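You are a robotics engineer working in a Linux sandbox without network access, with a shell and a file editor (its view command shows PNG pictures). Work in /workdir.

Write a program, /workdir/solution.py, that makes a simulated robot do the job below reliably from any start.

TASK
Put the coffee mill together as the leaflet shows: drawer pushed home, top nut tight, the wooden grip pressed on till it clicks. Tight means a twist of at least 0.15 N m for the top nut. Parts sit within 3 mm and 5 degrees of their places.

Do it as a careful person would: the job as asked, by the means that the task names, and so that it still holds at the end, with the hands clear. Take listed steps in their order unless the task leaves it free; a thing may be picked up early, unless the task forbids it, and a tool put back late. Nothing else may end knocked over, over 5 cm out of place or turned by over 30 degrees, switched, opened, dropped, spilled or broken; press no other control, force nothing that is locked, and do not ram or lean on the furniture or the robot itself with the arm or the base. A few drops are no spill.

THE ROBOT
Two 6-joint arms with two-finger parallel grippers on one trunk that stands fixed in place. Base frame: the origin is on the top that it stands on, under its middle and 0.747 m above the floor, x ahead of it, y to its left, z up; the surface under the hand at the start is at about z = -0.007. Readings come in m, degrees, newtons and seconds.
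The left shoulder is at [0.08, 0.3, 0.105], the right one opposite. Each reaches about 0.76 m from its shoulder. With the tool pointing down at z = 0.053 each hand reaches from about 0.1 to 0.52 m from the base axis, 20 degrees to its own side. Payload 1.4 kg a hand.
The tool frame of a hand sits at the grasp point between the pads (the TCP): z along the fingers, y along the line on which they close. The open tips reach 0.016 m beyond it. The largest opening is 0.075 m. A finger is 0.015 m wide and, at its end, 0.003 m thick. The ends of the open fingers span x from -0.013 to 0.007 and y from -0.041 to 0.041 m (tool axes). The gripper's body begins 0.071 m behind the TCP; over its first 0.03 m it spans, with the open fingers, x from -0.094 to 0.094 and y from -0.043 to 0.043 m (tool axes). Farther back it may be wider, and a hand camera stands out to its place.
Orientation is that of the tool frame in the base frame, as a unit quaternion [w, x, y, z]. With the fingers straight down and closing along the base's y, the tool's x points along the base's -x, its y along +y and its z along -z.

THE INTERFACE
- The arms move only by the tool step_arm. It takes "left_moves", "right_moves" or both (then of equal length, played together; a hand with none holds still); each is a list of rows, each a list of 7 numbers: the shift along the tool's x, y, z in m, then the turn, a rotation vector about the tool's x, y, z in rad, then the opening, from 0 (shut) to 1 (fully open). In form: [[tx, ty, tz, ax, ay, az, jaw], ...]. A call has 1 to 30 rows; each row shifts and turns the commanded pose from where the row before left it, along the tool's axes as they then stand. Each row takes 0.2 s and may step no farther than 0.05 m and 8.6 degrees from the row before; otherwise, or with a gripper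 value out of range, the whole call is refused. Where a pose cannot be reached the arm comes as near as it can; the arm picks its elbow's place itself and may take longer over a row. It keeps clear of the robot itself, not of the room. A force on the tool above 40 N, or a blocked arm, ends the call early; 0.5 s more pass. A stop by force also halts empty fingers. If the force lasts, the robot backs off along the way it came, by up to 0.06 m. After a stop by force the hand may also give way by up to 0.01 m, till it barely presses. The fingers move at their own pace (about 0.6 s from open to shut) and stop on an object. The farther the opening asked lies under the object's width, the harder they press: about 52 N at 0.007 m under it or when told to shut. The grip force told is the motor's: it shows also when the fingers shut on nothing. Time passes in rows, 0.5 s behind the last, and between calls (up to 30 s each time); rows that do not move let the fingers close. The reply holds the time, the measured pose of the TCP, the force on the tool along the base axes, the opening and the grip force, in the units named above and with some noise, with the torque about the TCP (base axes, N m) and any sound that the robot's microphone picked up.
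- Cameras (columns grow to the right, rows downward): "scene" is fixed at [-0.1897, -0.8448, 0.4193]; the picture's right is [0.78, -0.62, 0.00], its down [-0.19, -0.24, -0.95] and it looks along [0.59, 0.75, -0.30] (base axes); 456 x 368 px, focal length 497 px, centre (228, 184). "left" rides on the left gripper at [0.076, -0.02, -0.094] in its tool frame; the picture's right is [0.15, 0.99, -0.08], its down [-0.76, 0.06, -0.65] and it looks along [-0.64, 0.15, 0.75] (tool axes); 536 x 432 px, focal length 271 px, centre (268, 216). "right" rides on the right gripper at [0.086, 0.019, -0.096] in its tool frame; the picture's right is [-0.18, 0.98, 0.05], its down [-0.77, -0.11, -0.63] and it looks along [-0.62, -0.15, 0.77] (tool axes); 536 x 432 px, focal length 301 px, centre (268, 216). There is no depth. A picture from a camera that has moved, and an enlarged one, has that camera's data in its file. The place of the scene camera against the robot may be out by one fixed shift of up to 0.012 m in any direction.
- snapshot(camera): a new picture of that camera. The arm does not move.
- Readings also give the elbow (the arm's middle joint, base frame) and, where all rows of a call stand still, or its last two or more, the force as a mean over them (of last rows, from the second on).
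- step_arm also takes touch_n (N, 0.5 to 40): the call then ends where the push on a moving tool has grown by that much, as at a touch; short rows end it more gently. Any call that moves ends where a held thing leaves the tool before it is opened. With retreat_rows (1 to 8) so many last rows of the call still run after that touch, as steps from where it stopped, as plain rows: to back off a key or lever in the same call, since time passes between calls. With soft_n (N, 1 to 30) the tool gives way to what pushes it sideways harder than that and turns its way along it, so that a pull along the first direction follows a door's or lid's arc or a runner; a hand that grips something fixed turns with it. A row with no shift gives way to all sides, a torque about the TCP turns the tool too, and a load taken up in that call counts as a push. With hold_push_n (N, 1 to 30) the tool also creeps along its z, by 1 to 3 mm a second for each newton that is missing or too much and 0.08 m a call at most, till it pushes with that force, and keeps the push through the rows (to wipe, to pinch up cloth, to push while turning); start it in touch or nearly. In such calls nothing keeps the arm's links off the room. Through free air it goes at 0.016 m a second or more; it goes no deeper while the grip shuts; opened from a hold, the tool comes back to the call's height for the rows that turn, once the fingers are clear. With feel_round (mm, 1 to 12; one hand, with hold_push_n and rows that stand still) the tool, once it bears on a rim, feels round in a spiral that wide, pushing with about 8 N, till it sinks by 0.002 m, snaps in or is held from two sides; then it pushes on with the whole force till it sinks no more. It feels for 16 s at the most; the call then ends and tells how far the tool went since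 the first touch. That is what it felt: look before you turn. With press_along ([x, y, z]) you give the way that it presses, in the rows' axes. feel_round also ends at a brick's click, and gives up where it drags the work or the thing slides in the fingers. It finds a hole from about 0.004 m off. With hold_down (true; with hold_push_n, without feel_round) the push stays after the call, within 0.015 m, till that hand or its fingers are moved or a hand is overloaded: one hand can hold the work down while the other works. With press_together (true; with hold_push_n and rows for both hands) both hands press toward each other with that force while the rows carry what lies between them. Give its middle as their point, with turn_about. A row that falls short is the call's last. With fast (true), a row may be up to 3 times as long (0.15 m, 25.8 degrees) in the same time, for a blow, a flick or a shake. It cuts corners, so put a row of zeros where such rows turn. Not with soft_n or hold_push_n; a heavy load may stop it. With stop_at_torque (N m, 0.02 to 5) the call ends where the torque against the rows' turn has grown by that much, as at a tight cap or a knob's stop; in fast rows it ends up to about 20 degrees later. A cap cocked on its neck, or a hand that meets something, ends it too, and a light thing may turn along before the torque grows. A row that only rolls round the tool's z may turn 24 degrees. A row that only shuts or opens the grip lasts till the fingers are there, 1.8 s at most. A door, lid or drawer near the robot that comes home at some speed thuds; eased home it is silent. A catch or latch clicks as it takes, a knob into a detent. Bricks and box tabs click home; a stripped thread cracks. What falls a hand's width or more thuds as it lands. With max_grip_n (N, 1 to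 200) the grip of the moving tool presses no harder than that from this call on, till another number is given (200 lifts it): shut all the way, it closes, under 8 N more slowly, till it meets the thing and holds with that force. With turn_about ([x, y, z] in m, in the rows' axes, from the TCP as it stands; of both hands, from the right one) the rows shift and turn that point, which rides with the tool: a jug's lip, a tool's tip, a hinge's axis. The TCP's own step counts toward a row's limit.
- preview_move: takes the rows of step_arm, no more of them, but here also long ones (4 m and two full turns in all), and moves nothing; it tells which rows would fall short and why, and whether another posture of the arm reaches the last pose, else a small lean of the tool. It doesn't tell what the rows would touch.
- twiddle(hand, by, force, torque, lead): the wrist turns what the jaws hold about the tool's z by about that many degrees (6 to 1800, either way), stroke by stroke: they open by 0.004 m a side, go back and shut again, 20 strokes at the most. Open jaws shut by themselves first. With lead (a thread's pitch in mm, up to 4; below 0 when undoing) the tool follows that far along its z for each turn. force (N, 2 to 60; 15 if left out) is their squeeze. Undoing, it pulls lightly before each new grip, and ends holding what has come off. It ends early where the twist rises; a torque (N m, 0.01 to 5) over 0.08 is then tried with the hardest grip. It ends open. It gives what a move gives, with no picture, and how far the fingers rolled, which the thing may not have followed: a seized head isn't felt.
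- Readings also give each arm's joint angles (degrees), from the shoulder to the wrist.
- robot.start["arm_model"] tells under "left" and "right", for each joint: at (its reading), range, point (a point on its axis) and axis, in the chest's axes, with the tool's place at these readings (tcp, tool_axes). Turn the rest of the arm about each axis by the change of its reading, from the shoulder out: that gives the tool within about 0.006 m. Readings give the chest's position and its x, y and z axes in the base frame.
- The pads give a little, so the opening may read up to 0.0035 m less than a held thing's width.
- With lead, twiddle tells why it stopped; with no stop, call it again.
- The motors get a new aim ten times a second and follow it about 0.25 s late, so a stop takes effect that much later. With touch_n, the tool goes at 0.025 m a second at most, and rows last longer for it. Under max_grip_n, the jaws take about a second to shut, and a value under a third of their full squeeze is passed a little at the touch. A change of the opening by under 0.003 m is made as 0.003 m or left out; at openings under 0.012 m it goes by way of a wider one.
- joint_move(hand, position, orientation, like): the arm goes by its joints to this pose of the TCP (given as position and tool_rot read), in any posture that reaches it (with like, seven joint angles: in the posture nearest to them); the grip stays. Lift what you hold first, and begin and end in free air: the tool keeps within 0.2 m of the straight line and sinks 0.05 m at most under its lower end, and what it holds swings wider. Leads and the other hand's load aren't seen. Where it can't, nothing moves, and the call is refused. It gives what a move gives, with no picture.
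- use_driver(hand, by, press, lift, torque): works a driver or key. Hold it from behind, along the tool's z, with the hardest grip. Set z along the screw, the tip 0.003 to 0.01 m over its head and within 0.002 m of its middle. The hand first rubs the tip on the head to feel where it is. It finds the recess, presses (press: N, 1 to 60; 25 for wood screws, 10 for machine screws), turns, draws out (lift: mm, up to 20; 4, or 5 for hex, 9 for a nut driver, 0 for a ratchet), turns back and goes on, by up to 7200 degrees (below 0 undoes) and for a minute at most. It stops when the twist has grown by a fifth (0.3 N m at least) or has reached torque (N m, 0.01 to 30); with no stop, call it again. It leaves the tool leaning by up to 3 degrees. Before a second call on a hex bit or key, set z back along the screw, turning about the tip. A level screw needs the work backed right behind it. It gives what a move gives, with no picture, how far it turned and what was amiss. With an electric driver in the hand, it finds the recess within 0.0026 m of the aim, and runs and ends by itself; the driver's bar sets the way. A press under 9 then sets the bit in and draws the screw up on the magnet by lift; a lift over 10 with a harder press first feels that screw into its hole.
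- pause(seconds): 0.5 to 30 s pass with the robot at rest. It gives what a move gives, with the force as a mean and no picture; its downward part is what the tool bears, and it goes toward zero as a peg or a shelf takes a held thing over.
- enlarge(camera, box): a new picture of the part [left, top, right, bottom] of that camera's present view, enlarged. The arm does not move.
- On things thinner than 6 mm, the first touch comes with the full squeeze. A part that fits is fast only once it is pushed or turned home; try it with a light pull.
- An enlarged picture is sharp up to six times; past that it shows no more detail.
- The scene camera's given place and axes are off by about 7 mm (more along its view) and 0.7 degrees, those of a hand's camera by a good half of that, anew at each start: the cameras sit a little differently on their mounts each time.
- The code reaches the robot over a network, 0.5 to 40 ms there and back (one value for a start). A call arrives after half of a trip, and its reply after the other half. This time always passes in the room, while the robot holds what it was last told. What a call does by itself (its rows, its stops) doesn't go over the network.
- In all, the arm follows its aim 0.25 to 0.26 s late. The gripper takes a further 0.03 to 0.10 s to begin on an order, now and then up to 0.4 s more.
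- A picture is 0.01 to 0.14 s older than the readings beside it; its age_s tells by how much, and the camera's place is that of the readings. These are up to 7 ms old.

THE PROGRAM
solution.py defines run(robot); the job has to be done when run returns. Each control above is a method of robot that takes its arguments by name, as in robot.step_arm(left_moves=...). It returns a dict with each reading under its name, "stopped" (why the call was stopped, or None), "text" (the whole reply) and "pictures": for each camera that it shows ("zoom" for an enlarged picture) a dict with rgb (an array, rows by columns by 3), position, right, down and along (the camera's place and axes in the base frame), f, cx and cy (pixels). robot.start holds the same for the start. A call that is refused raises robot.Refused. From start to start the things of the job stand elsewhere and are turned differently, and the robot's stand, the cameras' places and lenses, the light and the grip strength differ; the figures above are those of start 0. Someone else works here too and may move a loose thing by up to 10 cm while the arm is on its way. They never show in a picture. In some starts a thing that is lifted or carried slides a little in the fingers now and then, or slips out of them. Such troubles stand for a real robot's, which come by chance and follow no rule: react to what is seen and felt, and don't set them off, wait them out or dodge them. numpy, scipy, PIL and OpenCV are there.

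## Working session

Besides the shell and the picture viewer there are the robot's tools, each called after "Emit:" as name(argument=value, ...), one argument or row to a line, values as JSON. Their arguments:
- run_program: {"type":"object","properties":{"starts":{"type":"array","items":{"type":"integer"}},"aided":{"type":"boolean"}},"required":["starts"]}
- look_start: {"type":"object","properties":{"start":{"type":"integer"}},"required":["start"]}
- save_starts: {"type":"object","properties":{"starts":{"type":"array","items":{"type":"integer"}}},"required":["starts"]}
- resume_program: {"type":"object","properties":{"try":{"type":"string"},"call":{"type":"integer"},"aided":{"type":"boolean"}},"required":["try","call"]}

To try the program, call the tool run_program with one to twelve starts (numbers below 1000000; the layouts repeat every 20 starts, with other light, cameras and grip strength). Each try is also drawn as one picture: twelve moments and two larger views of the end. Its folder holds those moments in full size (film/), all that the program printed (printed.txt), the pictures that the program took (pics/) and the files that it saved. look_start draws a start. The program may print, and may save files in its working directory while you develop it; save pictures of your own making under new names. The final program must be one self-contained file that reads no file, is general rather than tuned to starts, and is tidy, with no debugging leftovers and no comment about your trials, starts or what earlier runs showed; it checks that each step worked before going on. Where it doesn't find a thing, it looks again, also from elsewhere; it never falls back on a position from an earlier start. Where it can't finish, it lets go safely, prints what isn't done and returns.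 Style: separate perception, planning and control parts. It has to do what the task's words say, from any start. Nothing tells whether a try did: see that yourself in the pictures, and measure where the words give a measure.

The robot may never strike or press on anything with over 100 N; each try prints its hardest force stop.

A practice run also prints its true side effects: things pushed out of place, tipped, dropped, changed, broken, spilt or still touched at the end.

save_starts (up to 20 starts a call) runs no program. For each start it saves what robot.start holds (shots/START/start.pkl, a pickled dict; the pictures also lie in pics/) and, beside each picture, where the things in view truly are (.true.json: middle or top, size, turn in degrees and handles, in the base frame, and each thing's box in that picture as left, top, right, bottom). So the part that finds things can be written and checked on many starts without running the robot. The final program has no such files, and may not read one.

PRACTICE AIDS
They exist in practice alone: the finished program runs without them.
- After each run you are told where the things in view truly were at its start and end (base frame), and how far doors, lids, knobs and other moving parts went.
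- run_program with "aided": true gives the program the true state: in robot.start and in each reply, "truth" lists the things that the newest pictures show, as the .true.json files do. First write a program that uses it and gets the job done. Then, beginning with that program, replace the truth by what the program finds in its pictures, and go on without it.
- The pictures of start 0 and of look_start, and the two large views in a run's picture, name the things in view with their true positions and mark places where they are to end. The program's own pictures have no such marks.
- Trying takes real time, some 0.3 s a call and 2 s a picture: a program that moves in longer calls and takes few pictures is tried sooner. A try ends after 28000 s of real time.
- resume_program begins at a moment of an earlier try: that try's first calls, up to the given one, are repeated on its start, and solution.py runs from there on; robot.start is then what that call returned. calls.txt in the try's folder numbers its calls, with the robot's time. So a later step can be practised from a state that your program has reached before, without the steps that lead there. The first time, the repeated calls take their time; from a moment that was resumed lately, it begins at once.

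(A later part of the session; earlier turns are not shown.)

View /workdir/tmp/m.png

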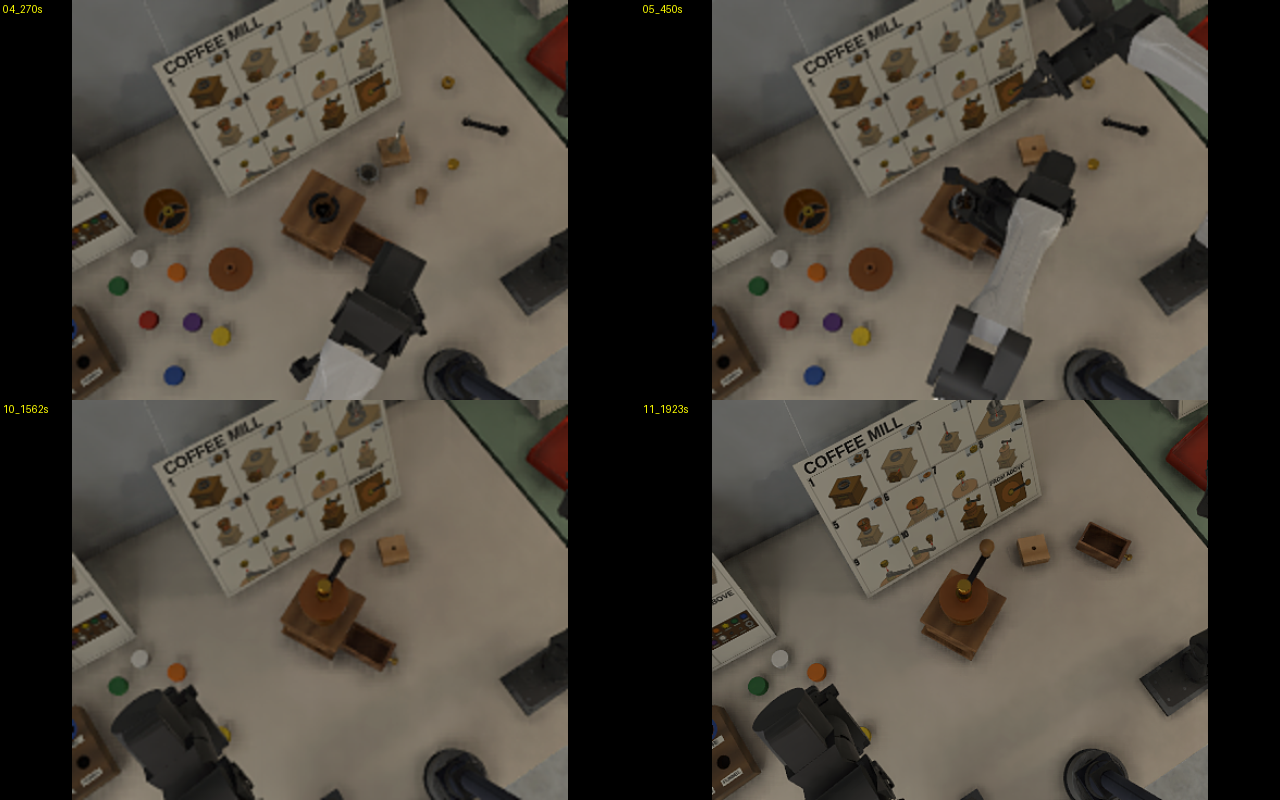

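```bash
cd /workdir && cat src/40_scene.py src/42_tracking.py
```

```text
# ---------------------------------------------------------------------------
# Perception: the scene
# ---------------------------------------------------------------------------

@dataclass
class Looks:
    """How a part shows in the pictures."""
    support: float  # the share of its edges that the pictures have to confirm
    proof: float  # and the share in close-ups, where it is found anew
    period: int = 1  # the turn (degrees) after which its outline is much the same
    twins: int = 1  # how many turns are easily taken for each other
    tint: tuple = None


LOOKS = {  # in the order in which they are looked for
    "mill": Looks(0.38, 0.48, 90, 4),
    "hopper": Looks(0.33, 0.45),
    "lid": Looks(0.48, 0.58),
    "drawer": Looks(0.42, 0.55, 360, 2),
    "crank": Looks(0.42, 0.55, 360, 2, (-1.35, -0.04, -0.12)),
    "collar": Looks(0.42, 0.55, tint=(-0.35, 0.15, 0.7)),
    "holder": Looks(0.55, 0.65, 90, tint=(-0.3, 0.13, 0.16)),
    "grip": Looks(0.55, 0.65, 360, 2, (-0.4, 0.26, 0.36)),
    "nut": Looks(0.45, 0.55, tint=(-0.25, 0.17, 0.72)),
    "ring": Looks(0.34, 0.5, 180, tint=(-1.05, 0, 0)),
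    "shaft": Looks(0.4, 0.44, 360)}
RESTS = {name: [0] for name in LOOKS} | {  # how far (degrees) each part may lie tipped, the likeliest first
    "grip": [77, 0], "shaft": [95], "nut": [0, 90, 180], "collar": [0, 90], "ring": [0, 90, 180],
    "hopper": [0, 80, 180]}
LEANS = {name: [18, 36, 58] for name in LOOKS} | {  # and how far when it has fallen against something
    "drawer": [17, -17, 34, -34], "crank": [15, -15, 30, -30], "shaft": [79, 111, 62, 128], "grip": [100]}
ROLLING = ("grip", "nut", "collar", "ring")
TINT_SPREAD = np.array([0.35, 0.08, 0.16])
SHAFT_IN_HOLDER = 6.3 * MM


def settled(body):
    """The body's pose, raised or lowered till it rests on the table."""
    edges = body.shape.edges
    return lifted(body.pose, -(apply(body.pose, edges[:, :3] * body.scale)[:, 2] - edges[:, 13] * body.scale).min())


def lying(body):
    return abs(body.pose[2, 2]) < 0.8


def yaw_on(mill, pose):
    return heading((inverse(mill.pose) @ pose)[..., :3, 0])


def doorway(x, y, z):
    return (np.abs(x) < 31) & (y < -43) & (z > 14) & (z < 50)


class Scene:
    """Where the parts are, in a frame whose z = 0 is the table."""

    def __init__(self):
        self.parts = {}
        self.room = None
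        self.stack = []  # the mill and the parts that are on it
        self.lost = set()  # the names of the parts that aren't where they were last seen
        self.fallen = set()  # and of those that may not rest flat on the table

    def name_of(self, body):
        return next(name for name, part in self.parts.items() if part is body)

    def group(self, name):
        """A part, and those that go wherever it goes."""
        if name == "mill" and self.stack:
            return self.stack
        if name in ("holder", "shaft") and "shaft" in self.parts:
            holder, shaft = self.parts["holder"], self.parts["shaft"]
            if holder.distance(shaft.point([(0, 0, 5)]))[0] < -8 * MM:
                return [holder, shaft] if name == "holder" else [shaft, holder]
        return [self.parts[name]] if name in self.parts else []

    def put(self, name, found):
        """Takes note of where a part has been found."""
        motion = found.pose @ inverse(self.parts.setdefault(name, found).pose)
        for body in self.group(name)[:1 if name == "shaft" else None]:
            body.pose = motion @ body.pose
        self.lost.discard(name)
        if name == "mill" and not self.stack:
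            self.stack.append(found)
        if name == "holder" and "shaft" not in self.parts:
            self.put("shaft", Body(SHAPES["shaft"], lifted(found.pose, SHAFT_IN_HOLDER), found.scale))

    def lose(self, name):
        self.lost.add(self.name_of(self.group(name)[-1]) if name == "shaft" else name)
        self.fallen |= self.lost - {"mill", "holder"}
        if self.parts[name] in self.stack[1:]:
            self.stack.remove(self.parts[name])
        return Trouble(f"the {name} isn't where it was")

    def others(self, name):
        """The parts that are known to be where they are, but for one and those that go with it."""
        return [body for other, body in self.parts.items() if body not in self.group(name) and other not in self.lost]

    def model(self, name, tip=0, axis=0):
        """A part that rests on the table, tipped by so many degrees."""
        body = Body(SHAPES[name], turn(axis, tip * DEG), self.parts["mill"].scale if "mill" in self.parts else 1.0)
        return body.at(settled(body))

    def search(self, name, volume):
        """The matches for a part that lies on the table, the best first."""
        looks, bodies, scores = LOOKS[name], [], []
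        fallen = name in self.fallen
        leans = itertools.product(LEANS[name] * fallen, (0, 1) if name in ("drawer", "crank") else (0,))
        for tip, axis in [*itertools.product(RESTS[name], (0,)), *leans]:
            if max(scores, default=0) > looks.support + 0.2 * (name in self.parts or name == "grip"):
                break
            model = self.model(name, tip, axis)
            step = 3 * MM / norm(model.corners()[0] - model.middle())
            for pose in volume.candidates(model, np.arange(0, (360 if tip % 180 else looks.period) * DEG, step)):
                for body, score in self.matches(name, model.at(pose), volume.views):
                    bodies.append(body)
                    scores.append(score - 0.03 * (tip != RESTS[name][0]) - 0.04 * (tip not in RESTS[name]))
        best = peaks(scores, np.array([body.middle() for body in bodies]), 0.03, 3, looks.support - 0.06 * fallen)
        dbg("search", name, *[np.r_[scores[k] * 100, bodies[k].middle() / MM, lean(bodies[k].pose) / DEG] for k in best])  #DBG
        return [bodies[k] for k in best]

    def suspects(self, name, volume):
        """The poses at which a closer look for a lost part is worth while; first those where the table was bare."""
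        found, model = self.search(name, volume), self.model(name, RESTS[name][0])
        if name not in ROLLING:
            return found
        spots = self.room.strangers(volume.views, self.others(name), volume.area)
        first = [next((body for body in found if norm((body.middle() - spot)[:2]) < 20 * MM),
                      model.at(shift((spot - model.middle()) * [1, 1, 0]) @ model.pose)) for spot in spots]
        return list(dict.fromkeys(first[:1] + found[:1] + first + found))

    def matches(self, name, guess, views):
        """Fits a part from a guess at its pose, in each of the turns that look alike; yields it with its score."""
        looks, group, others, middle = LOOKS[name], self.group(name), self.others(name), guess.middle()
        views = nearest_views(views, middle, 20 if name == "mill" else 9)
        fallen = name in self.fallen
        if len(views) < 2 or any(other.distance(guess.skin()).min() < -(1.5 + 5 * fallen) * MM
                                 or norm(other.middle() - middle) < 12 * MM for other in others):
            return
        in_clutter = self.room is not None and self.room.distance(middle * [[1, 1, 0]])[0] < 0
        odd = norm((tint(guess, views) - looks.tint) / TINT_SPREAD) if looks.tint else 0
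        twins = 2 if lying(guess) else looks.twins
        for yaw in np.arange(twins if odd < 7 else 0) * 2 * np.pi / twins:
            body = guess.at(about(middle, turn(2, yaw)) @ guess.pose)
            bodies = [body] + [rider.at(body.pose @ inverse(group[0].pose) @ rider.pose) for rider in group[1:]]
            freedom = Freedom(bodies, spread(3, 2, 4 * fallen, 5 * (lying(guess) or looks.period > 1)), middle)
            try:
                fit = Fit(bodies, views, [freedom], others, 0.015 * ("mill" not in self.parts)).run()
            except Trouble:
                continue
            score = fit.support(body if name == "holder" else None) - 0.06 * max(odd - 2, 0) - 0.1 * in_clutter
            if name == "mill" and len(bodies) > 1:
                score -= 0.1 * abs(wrap(yaw_on(group[0], body.pose)))
            elif name == "mill":
                confirmed, visible = fit.tally(where=doorway)
                score += 0.3 * (confirmed - 0.35 * visible) / (visible + 40)
            dbg("candidate", name, middle / MM, lean(body.pose) / DEG, fit.support(), score, level=3)  #DBG
            yield body, score

    def level(self, views, calibrations):
        """Fits the table's plane and the parts' common scale, and makes that plane z = 0."""
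        bodies = [body for name, body in self.parts.items() if name != "shaft"]
        height = np.median([(body.pose - settled(body))[2, 3] for body in bodies])
        table = Body(None, shift([0.3, 0, height]))
        for body in bodies:
            body.pose = lifted(settled(body), height)
        freedoms = [Freedom([table, *bodies], spread(0, 2, 0.4, 0))]
        freedoms += [Freedom([body], spread(1.5, 0, 0, 1.5)) for body in bodies]
        for _ in range(2):
            Fit(bodies, views, freedoms, scale_spread=0.015).run(search=False)
        change = shift([0.3, 0, 0]) @ inverse(table.pose)
        for thing in (*bodies, *views):
            thing.pose = change @ thing.pose
        if "shaft" in self.parts:
            holder, shaft = self.parts["holder"], self.parts["shaft"]
            shaft.pose, shaft.scale = lifted(holder.pose, SHAFT_IN_HOLDER), holder.scale
        for calibration in calibrations:
            calibration.told_base = change @ calibration.told_base
        dbg("level", to_twist(table.pose)[2:] / [MM, DEG, DEG, DEG], "scale %.4f" % bodies[0].scale)  #DBG
        return change
# ---------------------------------------------------------------------------
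# Perception: close looks
#
# The first view is that of the working hand. Its camera stays fixed in a fit,
# so that all poses come out as that arm sees them.
# ---------------------------------------------------------------------------

SPINDLE = ("shaft", "collar", "crank", "nut", "grip")  # the parts that turn together


def lugs(x, y, z):
    return (np.abs(x) > 21) & (np.abs(y) < 4)


def lug_scan(name, within=90):
    return {"yaws": np.arange(-within, within + 1, 15) * DEG, "where": lugs} if name == "ring" else {}


def flats(x, y, z):
    return (z > 118.6) & (z < 129.8)


def crank_end(x, y, z):
    return x > 30


def all_round(body):
    """Points around the room that a body takes up as it turns about its axis."""
    return apply(body.pose @ turn(2, ALL_ROUND[::3]) @ inverse(body.pose), body.corners(1.2)).reshape(-1, 3)


def yaw_spread(name, degrees):
    return 0 if name in ROUND else degrees


def refit_standing(scene, name, views, least=0.0):
    """Refines the pose of a part on the table, with all that goes with it; returns the fit if it is there."""
    body, group = scene.parts[name], scene.group(name)
    doubt = spread(2.5, 0.6, 0, 4 if lying(body) else yaw_spread(name, 3))
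    freedoms = [Freedom(group, doubt + spread(0, 1, 3, 0) * (name in scene.fallen), body.middle())]
    bodies = [body]
    if name == "shaft" and len(group) > 1:
        bodies = group
        freedoms.append(Freedom([body], spread(0.5, 0.5, 1.2, 0)))
    freedoms += camera_freedoms(views[1:])
    return best_fit(bodies, views, freedoms, scene.parts.values(), max(least, LOOKS[name].support), **lug_scan(name))


def refit_tumbled(scene, name, views):
    """Fits a part that has been found again, whichever way up it may rest there; tells whether it is there."""
    body = scene.parts[name]
    found, cameras = copy.copy(body), [(view, view.pose) for view in views]
    guesses = [found.pose]
    for tip in RESTS[name] * (len(RESTS[name]) > 1):
        for yaw in ALL_ROUND[::3] if tip % 180 else [0]:
            model = body.at(turn(2, heading(found.pose[:3, 2]) + yaw) @ turn(1, tip * DEG))
            guesses.append(shift((found.middle() - model.middle()) * [1, 1, 0]) @ settled(model))
    best, best_score = [(body, found.pose)], 0
    for guess in guesses:
        body.pose = guess
        fit = refit_standing(scene, name, views, LOOKS[name].proof)
        off_table = abs((body.pose - settled(body))[2, 3]) / MM
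        dbg("tumbled", name, lean(body.pose) / DEG, fit and fit.support(), off_table, level=3)  #DBG
        if fit and (score := fit.support() - 0.03 * max(off_table - 1.5, 0)) > best_score:
            best, best_score = fit.poses(), score
        restore(cameras)
    restore(best)
    return best_score > 0


def is_gone(scene, name, view):
    """Whether a picture plainly shows a part's place on the table, and the part isn't there."""
    body = copy.copy(scene.parts[name])
    others = [other for other in scene.parts.values() if other is not scene.parts[name]]
    pixels, depth = view.project(body.corners())
    if not (view.contains(pixels).all() and 0 < depth.mean() < 0.55):
        return False
    if len(outline(body, view, others + view.gripper() + view.others).rows) <= 0.7 * len(outline(body, view).rows):
        return False
    fit = Fit([body], [view], [Freedom([body], spread(3, 1, 0, yaw_spread(name, 3)), body.middle())], others).run()
    dbg("glance", name, view.side, fit.support(), level=3)  #DBG
    return fit.support() < 0.55 * LOOKS[name].support


def stack_freedoms(scene, stack, pivot):
    """How the mill may be off with all that is on it, and how its shaft may lean and turn."""
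    freedoms = [Freedom(stack, spread(1.5, 1, 0, 0.7), pivot)]
    spindle = [scene.parts[name] for name in SPINDLE if scene.parts[name] in stack]
    if spindle:
        held_upright = scene.parts["hopper"] in stack
        freedoms.append(Freedom(spindle, spread(0.3, 0.2, 0.3 if held_upright else 1.5, 2.5 * held_upright)))
    return freedoms


def refit_held(scene, name, pad, views, over_mill):
    """Refines how a part sits in the hand and, over the mill, where that is; tells whether all of it shows."""
    held, under = scene.parts[name], scene.stack if over_mill else []
    freedoms = [Freedom([held], spread(1.2, 1.2, 2, yaw_spread(name, 2)), pad)]
    if over_mill:
        freedoms += stack_freedoms(scene, under, pad)
    slides = np.arange(0, max(held.skin()[:, 2].max() - pad[2], 1 * MM), 8 * MM)
    fit = best_fit([held, *under], views, freedoms + camera_freedoms(views[1:]), scene.parts.values(),
                   LOOKS[name].support - 0.05, drops=slides, **lug_scan(name, 30))
    if fit is not None and over_mill and name == "grip":
        return fit.support(scene.parts["crank"], crank_end) > 0.3
    return fit is not None and fit.support() > 0.3


def refit_mounted(scene, name, views, yaws=(), where=None, margin=-0.08):
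    """Refines the pose of a part on the mill against the parts under it; returns the fit if it is there."""
    body = scene.parts[name]
    under = [other for other in scene.stack if other is not body]
    freedoms = [Freedom([body], spread(1, 1.5, 2, yaw_spread(name, 4))), *stack_freedoms(scene, [*under, body], None),
                *camera_freedoms(views[1:])]
    return best_fit([body, *under], views, freedoms, (), LOOKS[name].support + margin, yaws, where)


def refit_flats(scene, views):
    """Finds how the shaft is turned; tells whether it is there."""
    shaft, yaws = scene.parts["shaft"], np.arange(0, 60, 6) * DEG
    return refit_mounted(scene, "shaft", views) and best_fit(
        [shaft], views, [Freedom([shaft], spread(0.15, 0.15, 0, 3))], scene.stack, 0.3, yaws, flats)


def refit_crank(scene, views):
    """Finds which way the crank on the mill points; tells whether it is there."""
    fit = refit_mounted(scene, "crank", views, ALL_ROUND, crank_end)
    return fit is not None and fit.support(scene.parts["crank"], crank_end) > 0.4


def refit_finished(scene, views):
    """Finds how the finished mill's spindle is turned, and where it stands in its play; tells whether it shows."""
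    crank, nut, hopper, lid = (scene.parts[name] for name in ("crank", "nut", "hopper", "lid"))
    spindle = [scene.parts[name] for name in SPINDLE]
    freedoms = [Freedom(spindle, spread(0.7, 0.5, 0.5, 4), nut.middle()), Freedom(scene.stack, spread(1.5, 1, 0, 0.7)),
                Freedom([hopper, lid, *spindle], spread(1.5, 0.5, 0, 0)), *camera_freedoms(views[1:])]
    bodies = sorted(scene.stack, key=lambda body: body is not crank)
    fit = best_fit(bodies, views, freedoms, (), LOOKS["crank"].support - 0.08, ALL_ROUND, crank_end)
    return fit is not None and fit.support(crank, crank_end) > 0.4


def refit_fallen(scene, name, views):
    """Fits a part that may have dropped into its seat, or nearly; tells whether it is there."""
    if len(scene.group(name)) > 1:
        return refit_standing(scene, name, views, LOOKS[name].proof)
    if name == "crank":
        return refit_crank(scene, views)
    return refit_mounted(scene, name, views, **lug_scan(name), margin=0.05)
```

```bash
cd /workdir && cat src/50_planning.py
```

```text
# ---------------------------------------------------------------------------
# Planning: clearance, routes and viewpoints
# ---------------------------------------------------------------------------

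FINGER_POINTS = np.array([
    (x, y, z) for z in (16, 9, 2, -11, -22, -34, -46)
    for x in np.linspace(7, np.interp(-z, (-16, 11, 34, 46), (-10, -28, -58, -94)), 2 + (16 - z) // 15)
    for y in (0, np.interp(-z, (-16, 11, 46), (3, 6, 21)))]) * MM
HAND_BALLS = np.array([(x, y, -70, 22) for x in (-84, -58, -32, -6) for y in (-45, -15, 15, 45)]
                      + [(-44, 0, z, 37) for z in (-110, -145, -180)] + [(-82, 0, -100, 26), (10, 0, -118, 14),
                                                                         (45, 0, -113, 16)]) * MM
TRUNK_BALLS = np.array([(-0.12 * z, 0, z, 0.058) for z in np.arange(0, 0.7, 0.05)])
FOOT_BALLS = np.array([(0, 0, 0, 0.065), *((0, y, -0.075, 0.065) for y in (-0.06, 0, 0.06))])  # from an arm's shoulder
ELBOW_UP = np.array([-180, -45, 30, -180, -180, -180]) * DEG  # beyond these angles an arm may flip into another posture
FAR = 0.06  # clearances beyond this count as this


def joint_room(q):
    """How far the joints stay from their limits; negative or NaN where they can't get there."""
    return np.minimum(q - JOINT_MIN, JOINT_MAX - q).min(-1)


def arm_balls(arm, q):
    """Balls (centre and radius) that cover an arm, but for its fingers."""
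    joints = apply(arm.calibration.base, arm_points(q))
    shares = [(0, s) for s in (0.4, 0.6, 0.8)] + [(1, s) for s in np.linspace(0, 1, 6)] + [(2, 0.6)]
    links = np.stack([joints[..., k, :] * (1 - s) + joints[..., k + 1, :] * s for k, s in shares], -2)
    wrist_motor = joints[..., 3:, :] - 0.065 * (turn(2, q[..., 0]) @ turn(1, q[..., 1:4].sum(-1)))[..., None, :3, 0]
    camera = apply(arm.calibration.mount, [0, 0, -13 * MM])
    hand = apply(arm.pose_at(q), np.vstack([HAND_BALLS[:, :3], camera]))
    return as_balls(np.concatenate([links, wrist_motor, hand], -2),
                    np.r_[np.full(len(shares), 0.05), 0.048, HAND_BALLS[:, 3], 0.023])


def as_balls(points, radii=0.0):
    return np.concatenate([points, np.broadcast_to(radii, points.shape[:-1])[..., None]], -1)


def finger_balls(arm, q, gap):
    one = FINGER_POINTS + [0, gap / 2, 0]
    return as_balls(apply(arm.pose_at(q), np.vstack([one, one * [1, -1, 1]])))


def cover(arm, q, gap):
    """Balls that cover a whole arm."""
    return np.concatenate([arm_balls(arm, q), finger_balls(arm, q, gap)[..., ::3, :] + [0, 0, 0, 3 * MM]], -2)


def apart(balls, others):
    """For each row of balls, the least distance to any of the other balls."""
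    others = np.reshape(others, (-1, 4))
    gaps = (cdist(balls[..., :3].reshape(-1, 3), others[:, :3]) - others[:, 3]).min(1)
    return (gaps.reshape(balls.shape[:-1]) - balls[..., 3]).min(-1)


def nearest(bodies, balls):
    """For each row of balls, the least distance to any of the bodies."""
    points, radii = balls[..., :3], balls[..., 3]
    out = np.full(points.shape[:-1], FAR)
    for body in bodies:
        corners = body.corners()
        beyond = np.maximum(corners.min(0) - points, points - corners.max(0)).max(-1)
        near = beyond - radii < np.minimum(out.min(-1, keepdims=True), FAR / 2)
        if near.any():
            out[near] = np.minimum(out[near], body.distance(points[near]) - radii[near])
    return out.min(-1)


def shortfall(value, least, enough):
    """A cost that is 0 where there is enough of something, 1 at the least that will do and infinite below it."""
    return np.where(value >= least, np.maximum(enough - value, 0) / (enough - least), np.inf)


def posture_cost(arm, q):
    """What it costs for joints to be near their limits, or for the arm to reach far; worst of the first axis."""
    reach = norm(tool_pose(q)[..., :2, 3], axis=-1).max(0)
    room = np.minimum(joint_room(q), joint_room(q - arm.calibration.errors[:6]) + 1 * DEG).min(0)
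    return 1.8 * shortfall(room, 4 * DEG, 16 * DEG) + np.fmax(reach - 0.42, 0) / 0.08


def levelled(q, verticals):
    """The postures with the tool turned on the spot till given directions (tool axes) point up, where it can."""
    tools = tool_pose(q)
    axes = np.cross(unit(verticals), tools[:, 2, :3])
    angles = np.arctan2(norm(axes, axis=1), (unit(verticals) * tools[:, 2, :3]).sum(1))
    tools[:, :3, :3] @= Rotation.from_rotvec(unit(axes) * angles[:, None]).as_matrix()
    level = joints_for(tools)
    return np.where(np.isfinite(level).all(1, keepdims=True), level, q)


def forced_sway(starts, ends):
    """How far the joints' limits make a load tip halfway between two postures."""
    verticals = tool_pose(starts)[:, 2, :3] + tool_pose(ends)[:, 2, :3]
    return np.maximum(5 * DEG - joint_room(levelled((starts + ends) / 2, verticals)), 0)


def cheapest(options):
    return min(options, key=lambda option: option.cost, default=None)


def distance_from_site(sites, points):
    """How far some points are from the ground that the mill, its drawer and the hand behind that need."""
    local = apply(inverse(sites), points) / MM
    lane = np.where(local[..., 2] > 14, 155, 100)
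    beyond = [np.abs(local[..., :2]) - 64,
              np.stack([np.abs(local[..., 0]) - 35, np.abs(local[..., 1] + lane) - lane], -1)]
    return norm(np.maximum(beyond, 0), axis=-1).min((0, 2)) * MM


@contextlib.contextmanager
def supposing(thing, attribute, value):
    """Plans as if something were otherwise."""
    real = getattr(thing, attribute)
    setattr(thing, attribute, value)
    try:
        yield
    finally:
        setattr(thing, attribute, real)


class Planner:
    """Finds postures and routes that keep an arm clear of everything."""

    def __init__(self, scene, arms):
        self.scene, self.arms = scene, list(arms)
        self.random = np.random.default_rng(1)
        self.whim = 0.0  # how much chance goes into the choices, so that one that keeps failing isn't repeated
        postures = self.random.uniform(np.array([-110, -45, 30, 10, -75, -110]) * DEG,
                                       np.array([110, 60, 140, 82, 75, 110]) * DEG, (150000, 6))
        tools = tool_pose(postures)
        height, reach = tools[:, 2, 3], norm(tools[:, :2, 3], axis=1)
        sound = (tools[:, 2, 2] < -0.2) & (np.abs(height - 0.12) < 0.18) & (reach > 0.16)
        self.postures, self.tools = postures[sound], tools[sound]

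    def other(self, arm):
        return next(other for other in self.arms if other is not arm)

    def clearance(self, arm, q, gap=None, load=None, part=None):
        """Least distance of the arm from all else, for each posture; `load` is a body posed in the tool frame.

        With `part`, the hand is about to take or place that part: the fingers may then come close to things,
        the load may touch what it goes on, and the other arm is taken to make way.
        """
        if gap is None:
            gap = arm.opening if arm.load is None else arm.gap
        solid, tips = arm_balls(arm, q), finger_balls(arm, q, gap)
        bodies = [body for body in self.scene.parts.values() if body not in (arm.load, part)]
        slack = 0 if part is None else 3 * MM
        out = np.minimum(nearest(bodies + [part] * (load is None and slack > 0), solid), nearest(bodies, tips) + slack)
        if load is not None:
            carried = as_balls(apply(arm.pose_at(q), load.skin()))
            passed = [body for body in bodies if not slack or body not in self.scene.stack]
            out = np.minimum(out, nearest(passed, carried))
            tips = np.concatenate([tips, carried], -2)
        balls = np.concatenate([solid, tips], -2)
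        room = self.scene.room.distance(balls[..., :3]) + slack * min(self.whim, 2)
        above_table = balls[..., 2] + 3 * slack * (balls[..., 3] == 0)
        other = self.other(arm)
        robot = [TRUNK_BALLS, FOOT_BALLS + [*arm.shoulder, 0], FOOT_BALLS + [*other.shoulder, 0.02]]
        if part is None:
            robot.append(cover(other, other.q, other.gap))
        moving = np.concatenate([solid[:, 3:], tips[:, ::3]], -2)
        folded = norm(moving[:, 8:, None, :3] - solid[:, None, :3, :3], axis=-1) - moving[:, 8:, 3:] - solid[0, 0, 3]
        return np.min([out, (np.minimum(room, above_table) - balls[..., 3]).min(1), apart(moving, np.vstack(robot)),
                       folded.min((1, 2))], axis=0)

    def route(self, arm, goal, margin=18 * MM):
        """Joint waypoints to a posture that keep a load level. Near its ends a route may be as tight as they are."""
        load = None if arm.load is None else arm.load.at(arm.hold)
        ends = np.array([arm.q, goal])
        if not joint_room(goal) > 0:
            raise Trouble(f"a pose is out of the {arm.side} arm's reach")
        tight = self.clearance(arm, ends, load=load) - 1.5 * MM
        weights = np.array([1, 1, 1, 0.6, 0.5, 0.3])
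        verticals = unit(np.linspace(*tool_pose(ends)[:, 2, :3], 120))

        def free(a, b):
            q = np.linspace(a, b, 2 + int(norm((b - a) * weights) / (2 * DEG)))
            need = np.minimum(margin, (tight + 0.06 * norm((q[:, None] - ends) * weights, axis=-1)).min(1))
            return all(np.all(self.clearance(arm, q[k::4], load=load) >= need[k::4])
                       for k in (0, 2, 1, 3) if k < len(q))

        def sway(q):
            return np.arccos((tool_pose(q)[..., 2, :3] @ verticals[::7].T).max(-1).clip(-1, 1)) * (load is not None)

        if sway(ends.mean(0)) < 8 * DEG and free(*ends):
            return [goal]
        raised = arm.joints_at(lifted(arm.pose_at(ends)[:, None], np.array([0.04, 0.09, 0.15]))).reshape(-1, 6)
        nodes = np.vstack([ends, raised[np.isfinite(raised).all(1)]])
        known, lowest = {}, np.maximum(np.minimum(ends.min(0), ELBOW_UP), JOINT_MIN + 5 * DEG)
        for scatter, most_sway in zip((0.15, 0.3, 0.5, 0.8), np.array([12, 17, 28, 180]) * DEG):
            fresh = (ends[0] + np.linspace(-0.1, 1.1, len(verticals))[:, None] * (ends[1] - ends[0])
                     + self.random.normal([0, -0.5, -0.3, 0, 0, 0], size=(len(verticals), 6)) * scatter)
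            nodes = np.vstack([nodes, fresh if load is None or most_sway > 1 else levelled(fresh, verticals)])
            nodes[2:] = np.clip(nodes[2:], lowest, JOINT_MAX - 5 * DEG)
            sways = np.maximum(sway((nodes + nodes[:, None]) / 2), np.maximum.outer(sway(nodes), sway(nodes)))
            costs = (cdist(nodes * weights, nodes * weights) + 0.05 + 8 * sways ** 2) * (sways < most_sway)
            shut = self.clearance(arm, nodes, load=load) < np.r_[-1, -1, np.full(len(nodes) - 2, margin)]
            costs[shut] = costs[:, shut] = 0
            for _ in range(120):
                for (i, j), is_free in known.items():
                    costs[i, j] = costs[j, i] = costs[i, j] * is_free
                before = dijkstra(costs, indices=1, return_predecessors=True)[1]
                if before[0] < 0:
                    break
                chain = [0]
                while chain[-1] != 1:
                    chain.append(before[chain[-1]])
                for pair in itertools.pairwise(chain):
                    if pair not in known:
                        known[pair] = free(*nodes[list(pair)])
                if all(known[pair] for pair in itertools.pairwise(chain)):
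                    return list(nodes[chain[1:]])
        raise Trouble(f"no free way for the {arm.side} arm")

    def viewpoint(self, arm, points, distance, elevation, merit=None, blockers=(), keep_off=None, floor=0.06):
        """A free posture from which the hand's camera sees the points.

        `merit` rates the directions from the points to the camera; the arm stays away from the balls `keep_off`
        and above the height `floor`.
        """
        cameras = arm.calibration.base @ self.tools @ arm.calibration.mount
        middle = np.mean(points, axis=0)
        local, offset = apply(inverse(cameras), middle), cameras[:, :3, 3] - middle
        across, down = (local[:, :2] / np.maximum(local[:, 2:], 1e-6)).T
        score = (-((norm(offset, axis=1) - distance) / 0.08) ** 2
                 - ((np.arcsin(unit(offset)[:, 2]) - elevation) / (18 * DEG)) ** 2
                 - 0.3 * norm(self.postures - arm.q, axis=1) + (merit(unit(offset)) if merit else 0))
        score -= 40 * (np.maximum(np.abs(across) - 0.5, 0) + np.maximum(np.abs(down + 0.25) - 0.2, 0)).clip(max=1)
        score += self.random.uniform(0, 2 * self.whim, len(score))
        best, best_score = None, -np.inf
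        for batch in np.argsort(-score)[:6000].reshape(-1, 20):
            if score[batch[0]] < best_score:
                break
            balls = cover(arm, self.postures[batch], 0)
            good = (balls[..., 2] - balls[..., 3])[:, 3:].min(1) > floor
            if keep_off is not None:
                good &= apart(balls, keep_off) > 0.04
            if good.any():
                good &= self.clearance(arm, self.postures[batch], 0) > 22 * MM
            for k in batch[good]:
                score[k] -= 12 * np.mean(np.any([body.hides(points, cameras[k, :3, 3]) for body in blockers], axis=0))
                if score[k] > best_score:
                    best, best_score = k, score[k]
        if best is None:
            raise Trouble(f"no place for the {arm.side} camera to look from")
        dbg("viewpoint", best_score, level=2)  #DBG
        return self.postures[best]

    def effort(self, arm, paths, gap, part, least=4 * MM):
        """What each of some tool paths to a part costs an arm."""
        q = arm.joints_at(paths.swapaxes(0, 1))
        costs = posture_cost(arm, q) + self.random.uniform(0, self.whim, len(paths))
        live = np.isfinite(costs)
        if live.any():
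            space = np.min([self.clearance(arm, some[live], gap, part=part) for some in q], axis=0)
            costs[live] += 2.2 * shortfall(space, least, 3 * least + 3 * MM)
        return costs

    def reach(self, paths, grasps, part):
        """Of some tool paths to a part, one for each grasp, the best as a transfer of the bare tool, or None."""
        totals = {arm: grasps.costs + self.effort(arm, paths, grasps.width, part) for arm in self.arms}
        return cheapest(Transfer(arm, grasps.tools[total.argmin()], grasps.width, paths[total.argmin()], total.min())
                        for arm, total in totals.items() if np.isfinite(total.min()))

    def taking(self, arm, body, grasps, least=1.5 * MM):
        tools = body.pose @ grasps.tools
        return self.effort(arm, way_to(tools, hover(body, tools)), opening_for(grasps.width), body, least)

    def transfer(self, body, grasps, ways, way_costs=0.0):
        """The best arm, grasp and way, or None. A way lists the part's poses from free air to its place."""
        found, weight = [], WEIGHTS.get(self.scene.name_of(body), 0)
        for arm in [arm for arm in self.arms if arm.load is body] or self.arms:
            if arm.load is body:
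                grasps = Grasps(inverse(arm.hold)[None], np.zeros(1), grasps.width)
            puts = arm.joints_at(ways.swapaxes(0, 1)[:, :, None] @ grasps.tools)
            costs = grasps.costs + np.reshape(way_costs, (-1, 1)) + posture_cost(arm, puts)
            if arm.load is not body:
                live = np.isfinite(costs).any(0)
                costs[:, live] += self.taking(arm, body, replace(grasps, tools=grasps.tools[live]))
                way, grasp = np.nonzero(np.isfinite(costs))
                takes = arm.joints_at(lifted(body.pose @ grasps.tools, 30 * MM))
                if len(way):
                    costs[way, grasp] += (1 + weight) * forced_sway(takes[grasp], puts[0, way, grasp]) / (40 * DEG)
            order = np.argsort(costs, axis=None)[:min(200, np.isfinite(costs).sum())]
            for way, grasp in zip(*np.unravel_index(order, costs.shape)):
                load = body.at(inverse(grasps.tools[grasp]))
                if self.clearance(arm, puts[:, way, grasp], grasps.width + 8 * MM, load, body).min() > 3 * MM:
                    found.append(Transfer(arm, grasps.tools[grasp], grasps.width, ways[way], costs[way, grasp]))
                    break
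        return cheapest(found)

    def fitting(self, name):
        """The transfer that brings a part to its place on the mill, or None."""
        body = self.scene.parts[name]
        return self.transfer(body, grasps_for(name, body), ways_for(name, self.scene.parts))

    def push(self):
        """The fingertips' way behind the drawer's knob, from well clear of it to just beyond home."""
        options, parts = pushers(), self.scene.parts
        out, up = drawer_out(parts["mill"], parts["drawer"].pose), misplacement("drawer", parts)[1] / MM
        paths = drawer_pose(parts["mill"], [out + 24, out + 8, -6], [8, up, 0]) @ options.tools[:, None]
        return self.reach(paths, options, parts["drawer"])

    def clamp(self):
        options, parts = clamps(self.scene.parts["crank"]), self.scene.parts
        paths = parts["crank"].pose @ options.tools[:, None] @ lifted(np.eye(4), np.array([-40 * MM, 0]))
        return self.reach(paths, options, parts["grip"])

    def nut_turns(self):
        """The ways in which a hand can turn the nut."""
        nut = self.scene.parts["nut"]
        for arm, side, pitch in itertools.product(self.arms, np.array([0, -15, 15]) * DEG, np.array([30, 36]) * DEG):
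            yaw = heading(arm.shoulder - nut.middle()) + side
            way = lifted(nut_tools(nut, yaw, pitch), np.array([28 * MM, 0]))
            q = arm.joints_at(np.concatenate([way, nut_tools(nut, yaw + STROKE, pitch)]))
            cost = posture_cost(arm, q) + (abs(side) + 3 * pitch - 90 * DEG) / (60 * DEG)
            if np.isfinite(cost) and self.clearance(arm, q, opening_for(24 * MM), part=nut).min() >= 5 * MM:
                yield NutWork(arm, way, yaw, pitch, cost)

    def nut_work(self):
        """How to turn the nut and hold the crank back, so that the crank's end stays where it is easy to reach."""
        mill, crank, nut = (self.scene.parts[name] for name in ("mill", "crank", "nut"))
        found = []
        for work in self.nut_turns():
            arm, helper = work.arm, self.other(work.arm)
            swept = cover(arm, arm.joints_at(np.concatenate([work.way, work.tools(nut, STROKE)])), opening_for(24 * MM))
            for azimuth in heading(helper.shoulder - nut.middle()) + np.arange(-45, 46, 10) * DEG:
                post = post_tools(mill, azimuth)
                q, from_crank = helper.joints_at(post), abs(wrap(azimuth - heading(crank.pose[:3, 0])))
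                cost = work.cost + posture_cost(helper, q) + shortfall(from_crank, 17 * DEG, 25 * DEG)
                if np.isfinite(cost):
                    cost += (2 * shortfall(apart(cover(helper, q, 0), swept).min(), 8 * MM, 30 * MM)
                             + shortfall(self.clearance(helper, q, 0, part=crank).min(), 6 * MM, 20 * MM))
                if np.isfinite(cost):
                    found.append(replace(work, cost=cost, post=post, azimuth=azimuth))
        return cheapest(found)

    def site(self, fixed):
        """Where the mill should stand, and the names of the parts in the way there; `fixed` ones have to stay."""
        mill = self.scene.parts["mill"]
        grid = np.meshgrid(np.arange(0.255, 0.42, 0.015), np.arange(-0.12, 0.13, 0.015), 0, ALL_ROUND)
        sites = np.concatenate([[mill.pose], (shift(np.stack(grid[:3], -1)) @ turn(2, grid[3])).reshape(-1, 4, 4)])
        reach = np.max([norm(sites[:, :2, 3] - arm.shoulder[:2], axis=1) for arm in self.arms], axis=0)
        costs = np.maximum(reach - 0.39, 0) / 0.025 + norm(sites[:, :2, 3] - mill.pose[:2, 3], axis=1) / 0.3
        costs[1:] += 1.6 + np.abs(wrap(heading(sites[1:, :3, 0]) - heading(mill.pose[:3, 0]))) / np.pi
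        costs += shortfall(self.scene.room.distance(apply(sites, mill.shape.skin)).min(1), 18 * MM, 50 * MM)
        live = np.isfinite(costs)
        with supposing(self.scene, "parts", {}):
            mills, nowhere = mill.at(sites[live, None]), mill.at(shift(-UP))
            costs[live] += np.min([sum(self.effort(arm, lane_tools(mills, up), 0, nowhere, least)
                                       for up, least in ((0, 5 * MM), (45, 14 * MM))) for arm in self.arms], axis=0)
        crowding = {name: 1.2 * np.minimum(shortfall(distance_from_site(sites, body.skin()), 16 * MM, 45 * MM), 1)
                    for name, body in self.scene.parts.items() if body not in self.scene.stack}
        costs += sum(some * (1 + 9 * (name in fixed) * some ** 4) for name, some in crowding.items())
        best = np.inf, None, []
        for k in np.argsort(costs)[:40]:
            if costs[k] < best[0] - 0.3:
                names = [name for name in crowding if self.hinders(name, mill.at(sites[k]))]
                names.sort(key=lambda name: name == "drawer")
                total = costs[k] + sum(20 if name in fixed else 1.2 - crowding[name][k] for name in names)
                best = min(best, (total, sites[k], names), key=lambda option: option[0])
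        if best[1] is None:
            raise Trouble("no place where the mill could be worked on")
        dbg("site", best[1][:3, 3] / MM, heading(best[1][:3, 0]) / DEG, "cost", best[0], costs[0], best[2])  #DBG
        return best[1:]

    def hinders(self, name, mill):
        """Whether a part would be in the way of a mill and its drawer, or too near it to be taken."""
        body, hopper = self.scene.parts[name], self.scene.parts["hopper"]
        space = distance_from_site(mill.pose[None], body.skin())[0]
        if space < 16 * MM or space > 0.1 or name == "holder":
            return space < 16 * MM
        tower = {"mill": mill}
        if name not in ("drawer", "shaft", "ring", "hopper"):
            tower["hopper"] = hopper.at(stacked(mill, [SEATED["hopper"] + 10])[0, 0])
        with supposing(self.scene, "parts", tower):
            return min(self.taking(arm, body, grasps_for(name, body), 5 * MM).min() for arm in self.arms) > 2.2

    def mill_move(self, site):
        """The transfer that brings the mill to its site, turned as nearly right as one grasp allows."""
        mill = self.scene.parts["mill"]
        ways = lifted((site @ turn(2, ALL_ROUND))[:, None], np.array([25 * MM, 0]))
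        return self.transfer(mill, grasps_for("mill", mill), ways, 2 * np.abs(wrap(ALL_ROUND)) + 2 * (ALL_ROUND > 0))

    def aside(self, name, site):
        """The transfer that sets a part down clear of the mill's site, where it is easy to take.

        What has tipped over is stood up if one grasp will do; what is upside down is first tipped onto its side.
        What hangs askew in a hand is set down as it hangs, if nothing else can be done.
        """
        body = self.scene.parts[name]
        tip = min(RESTS[name], key=lambda tip: abs(tip * DEG - lean(body.pose)))
        on_side = 85 if name == "hopper" else 110
        move = self.setting_down(name, site, np.unique([min(tip, on_side), RESTS[name][0]]) * DEG)
        if move is None and any(arm.load is body for arm in self.arms):
            move = self.setting_down(name, site, np.array([lean(body.pose)]))
        return move

    def setting_down(self, name, site, tips):
        body = self.scene.parts[name]
        axes = apply(turn(2, heading(body.pose[:3, 2])) @ turn(1, tips), UP)
        models = [body.at(aligned(body.pose, axis)) for axis in axes]
        rests = np.array([shift(-model.middle() * [1, 1, 0]) @ settled(model) for model in models])
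        radius = max(norm(body.at(rest).skin()[:, :2], axis=1).max() for rest in rests)
        spots = ground_cells(np.array([[0.1, -0.6], [0.5, 0.61]]), 0.02).reshape(-1, 3)
        others = np.vstack([other.skin() for other in self.scene.parts.values() if other is not body])
        space = np.min([cdist(spots[:, :2], others[:, :2]).min(1), self.scene.room.bare(spots),
                        distance_from_site(shift(-spots) @ site, [[0, 0, 0]])], axis=0) - radius
        reach = np.min([norm(spots[:, :2] - arm.shoulder[:2], axis=1) for arm in self.arms], axis=0)
        costs = (2 * shortfall(space, 12 * MM, 60 * MM) + ((reach - 0.3) / 0.09) ** 2
                 + norm(spots[:, :2] - body.middle()[:2], axis=1) / 0.3)
        found = []
        for _ in range(10):
            k = costs.argmin()
            if costs[k] >= min([move.cost - 1 for move in found], default=np.inf):
                break
            poses = shift(spots[k]) @ turn(2, ALL_ROUND[::2]) @ rests[:, None]
            ways = lifted(poses.reshape(-1, 1, 4, 4), np.array([30 * MM, 0]))
            way_costs = costs[k] + np.concatenate([self.follow_up(name, some, site) for some in poses])
            found += filter(None, (self.transfer(body, grasps, ways, way_costs + 0.7 * min(rank, 1))
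                                   for rank, grasps in enumerate([grasps_for(name, body), *spare_grasps(name, body)])))
            costs[norm(spots - spots[k], axis=1) < 0.07] = np.inf
        return cheapest(found)

    def follow_up(self, name, poses, site):
        """What it will cost to fit a part from each of some poses all round, if need be after turning it once more."""
        parts, arms, costs = self.scene.parts, [copy.copy(arm) for arm in self.arms], []
        for arm in arms:
            arm.load = None
        with supposing(parts["mill"], "pose", site), supposing(self, "arms", arms):
            for pose in poses[:1] if name in ROUND and lean(poses[0]) < 5 * DEG else poses:
                with supposing(parts[name], "pose", pose):
                    costs.append(getattr(self.fitting(name), "cost", 12))
        turns = np.abs(wrap(ALL_ROUND[::2] - ALL_ROUND[::2, None]))
        return (costs + 3 * (turns > 0) + turns).min(1)
```

```bash
cd /workdir && ls runs/073_start178/pics | grep -v json | awk -F_ '$1>=180 && $1<=240' | tr '\n' ' '
```

```text
181_zoom.png 182_zoom.png 191_zoom.png 192_zoom.png 194_zoom.png 195_zoom.png 197_zoom.png 198_zoom.png 205_zoom.png 206_zoom.png 210_zoom.png 211_zoom.png 222_zoom.png 225_zoom.png 226_zoom.png 235_zoom.png 236_zoom.png 238_zoom.png 
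```

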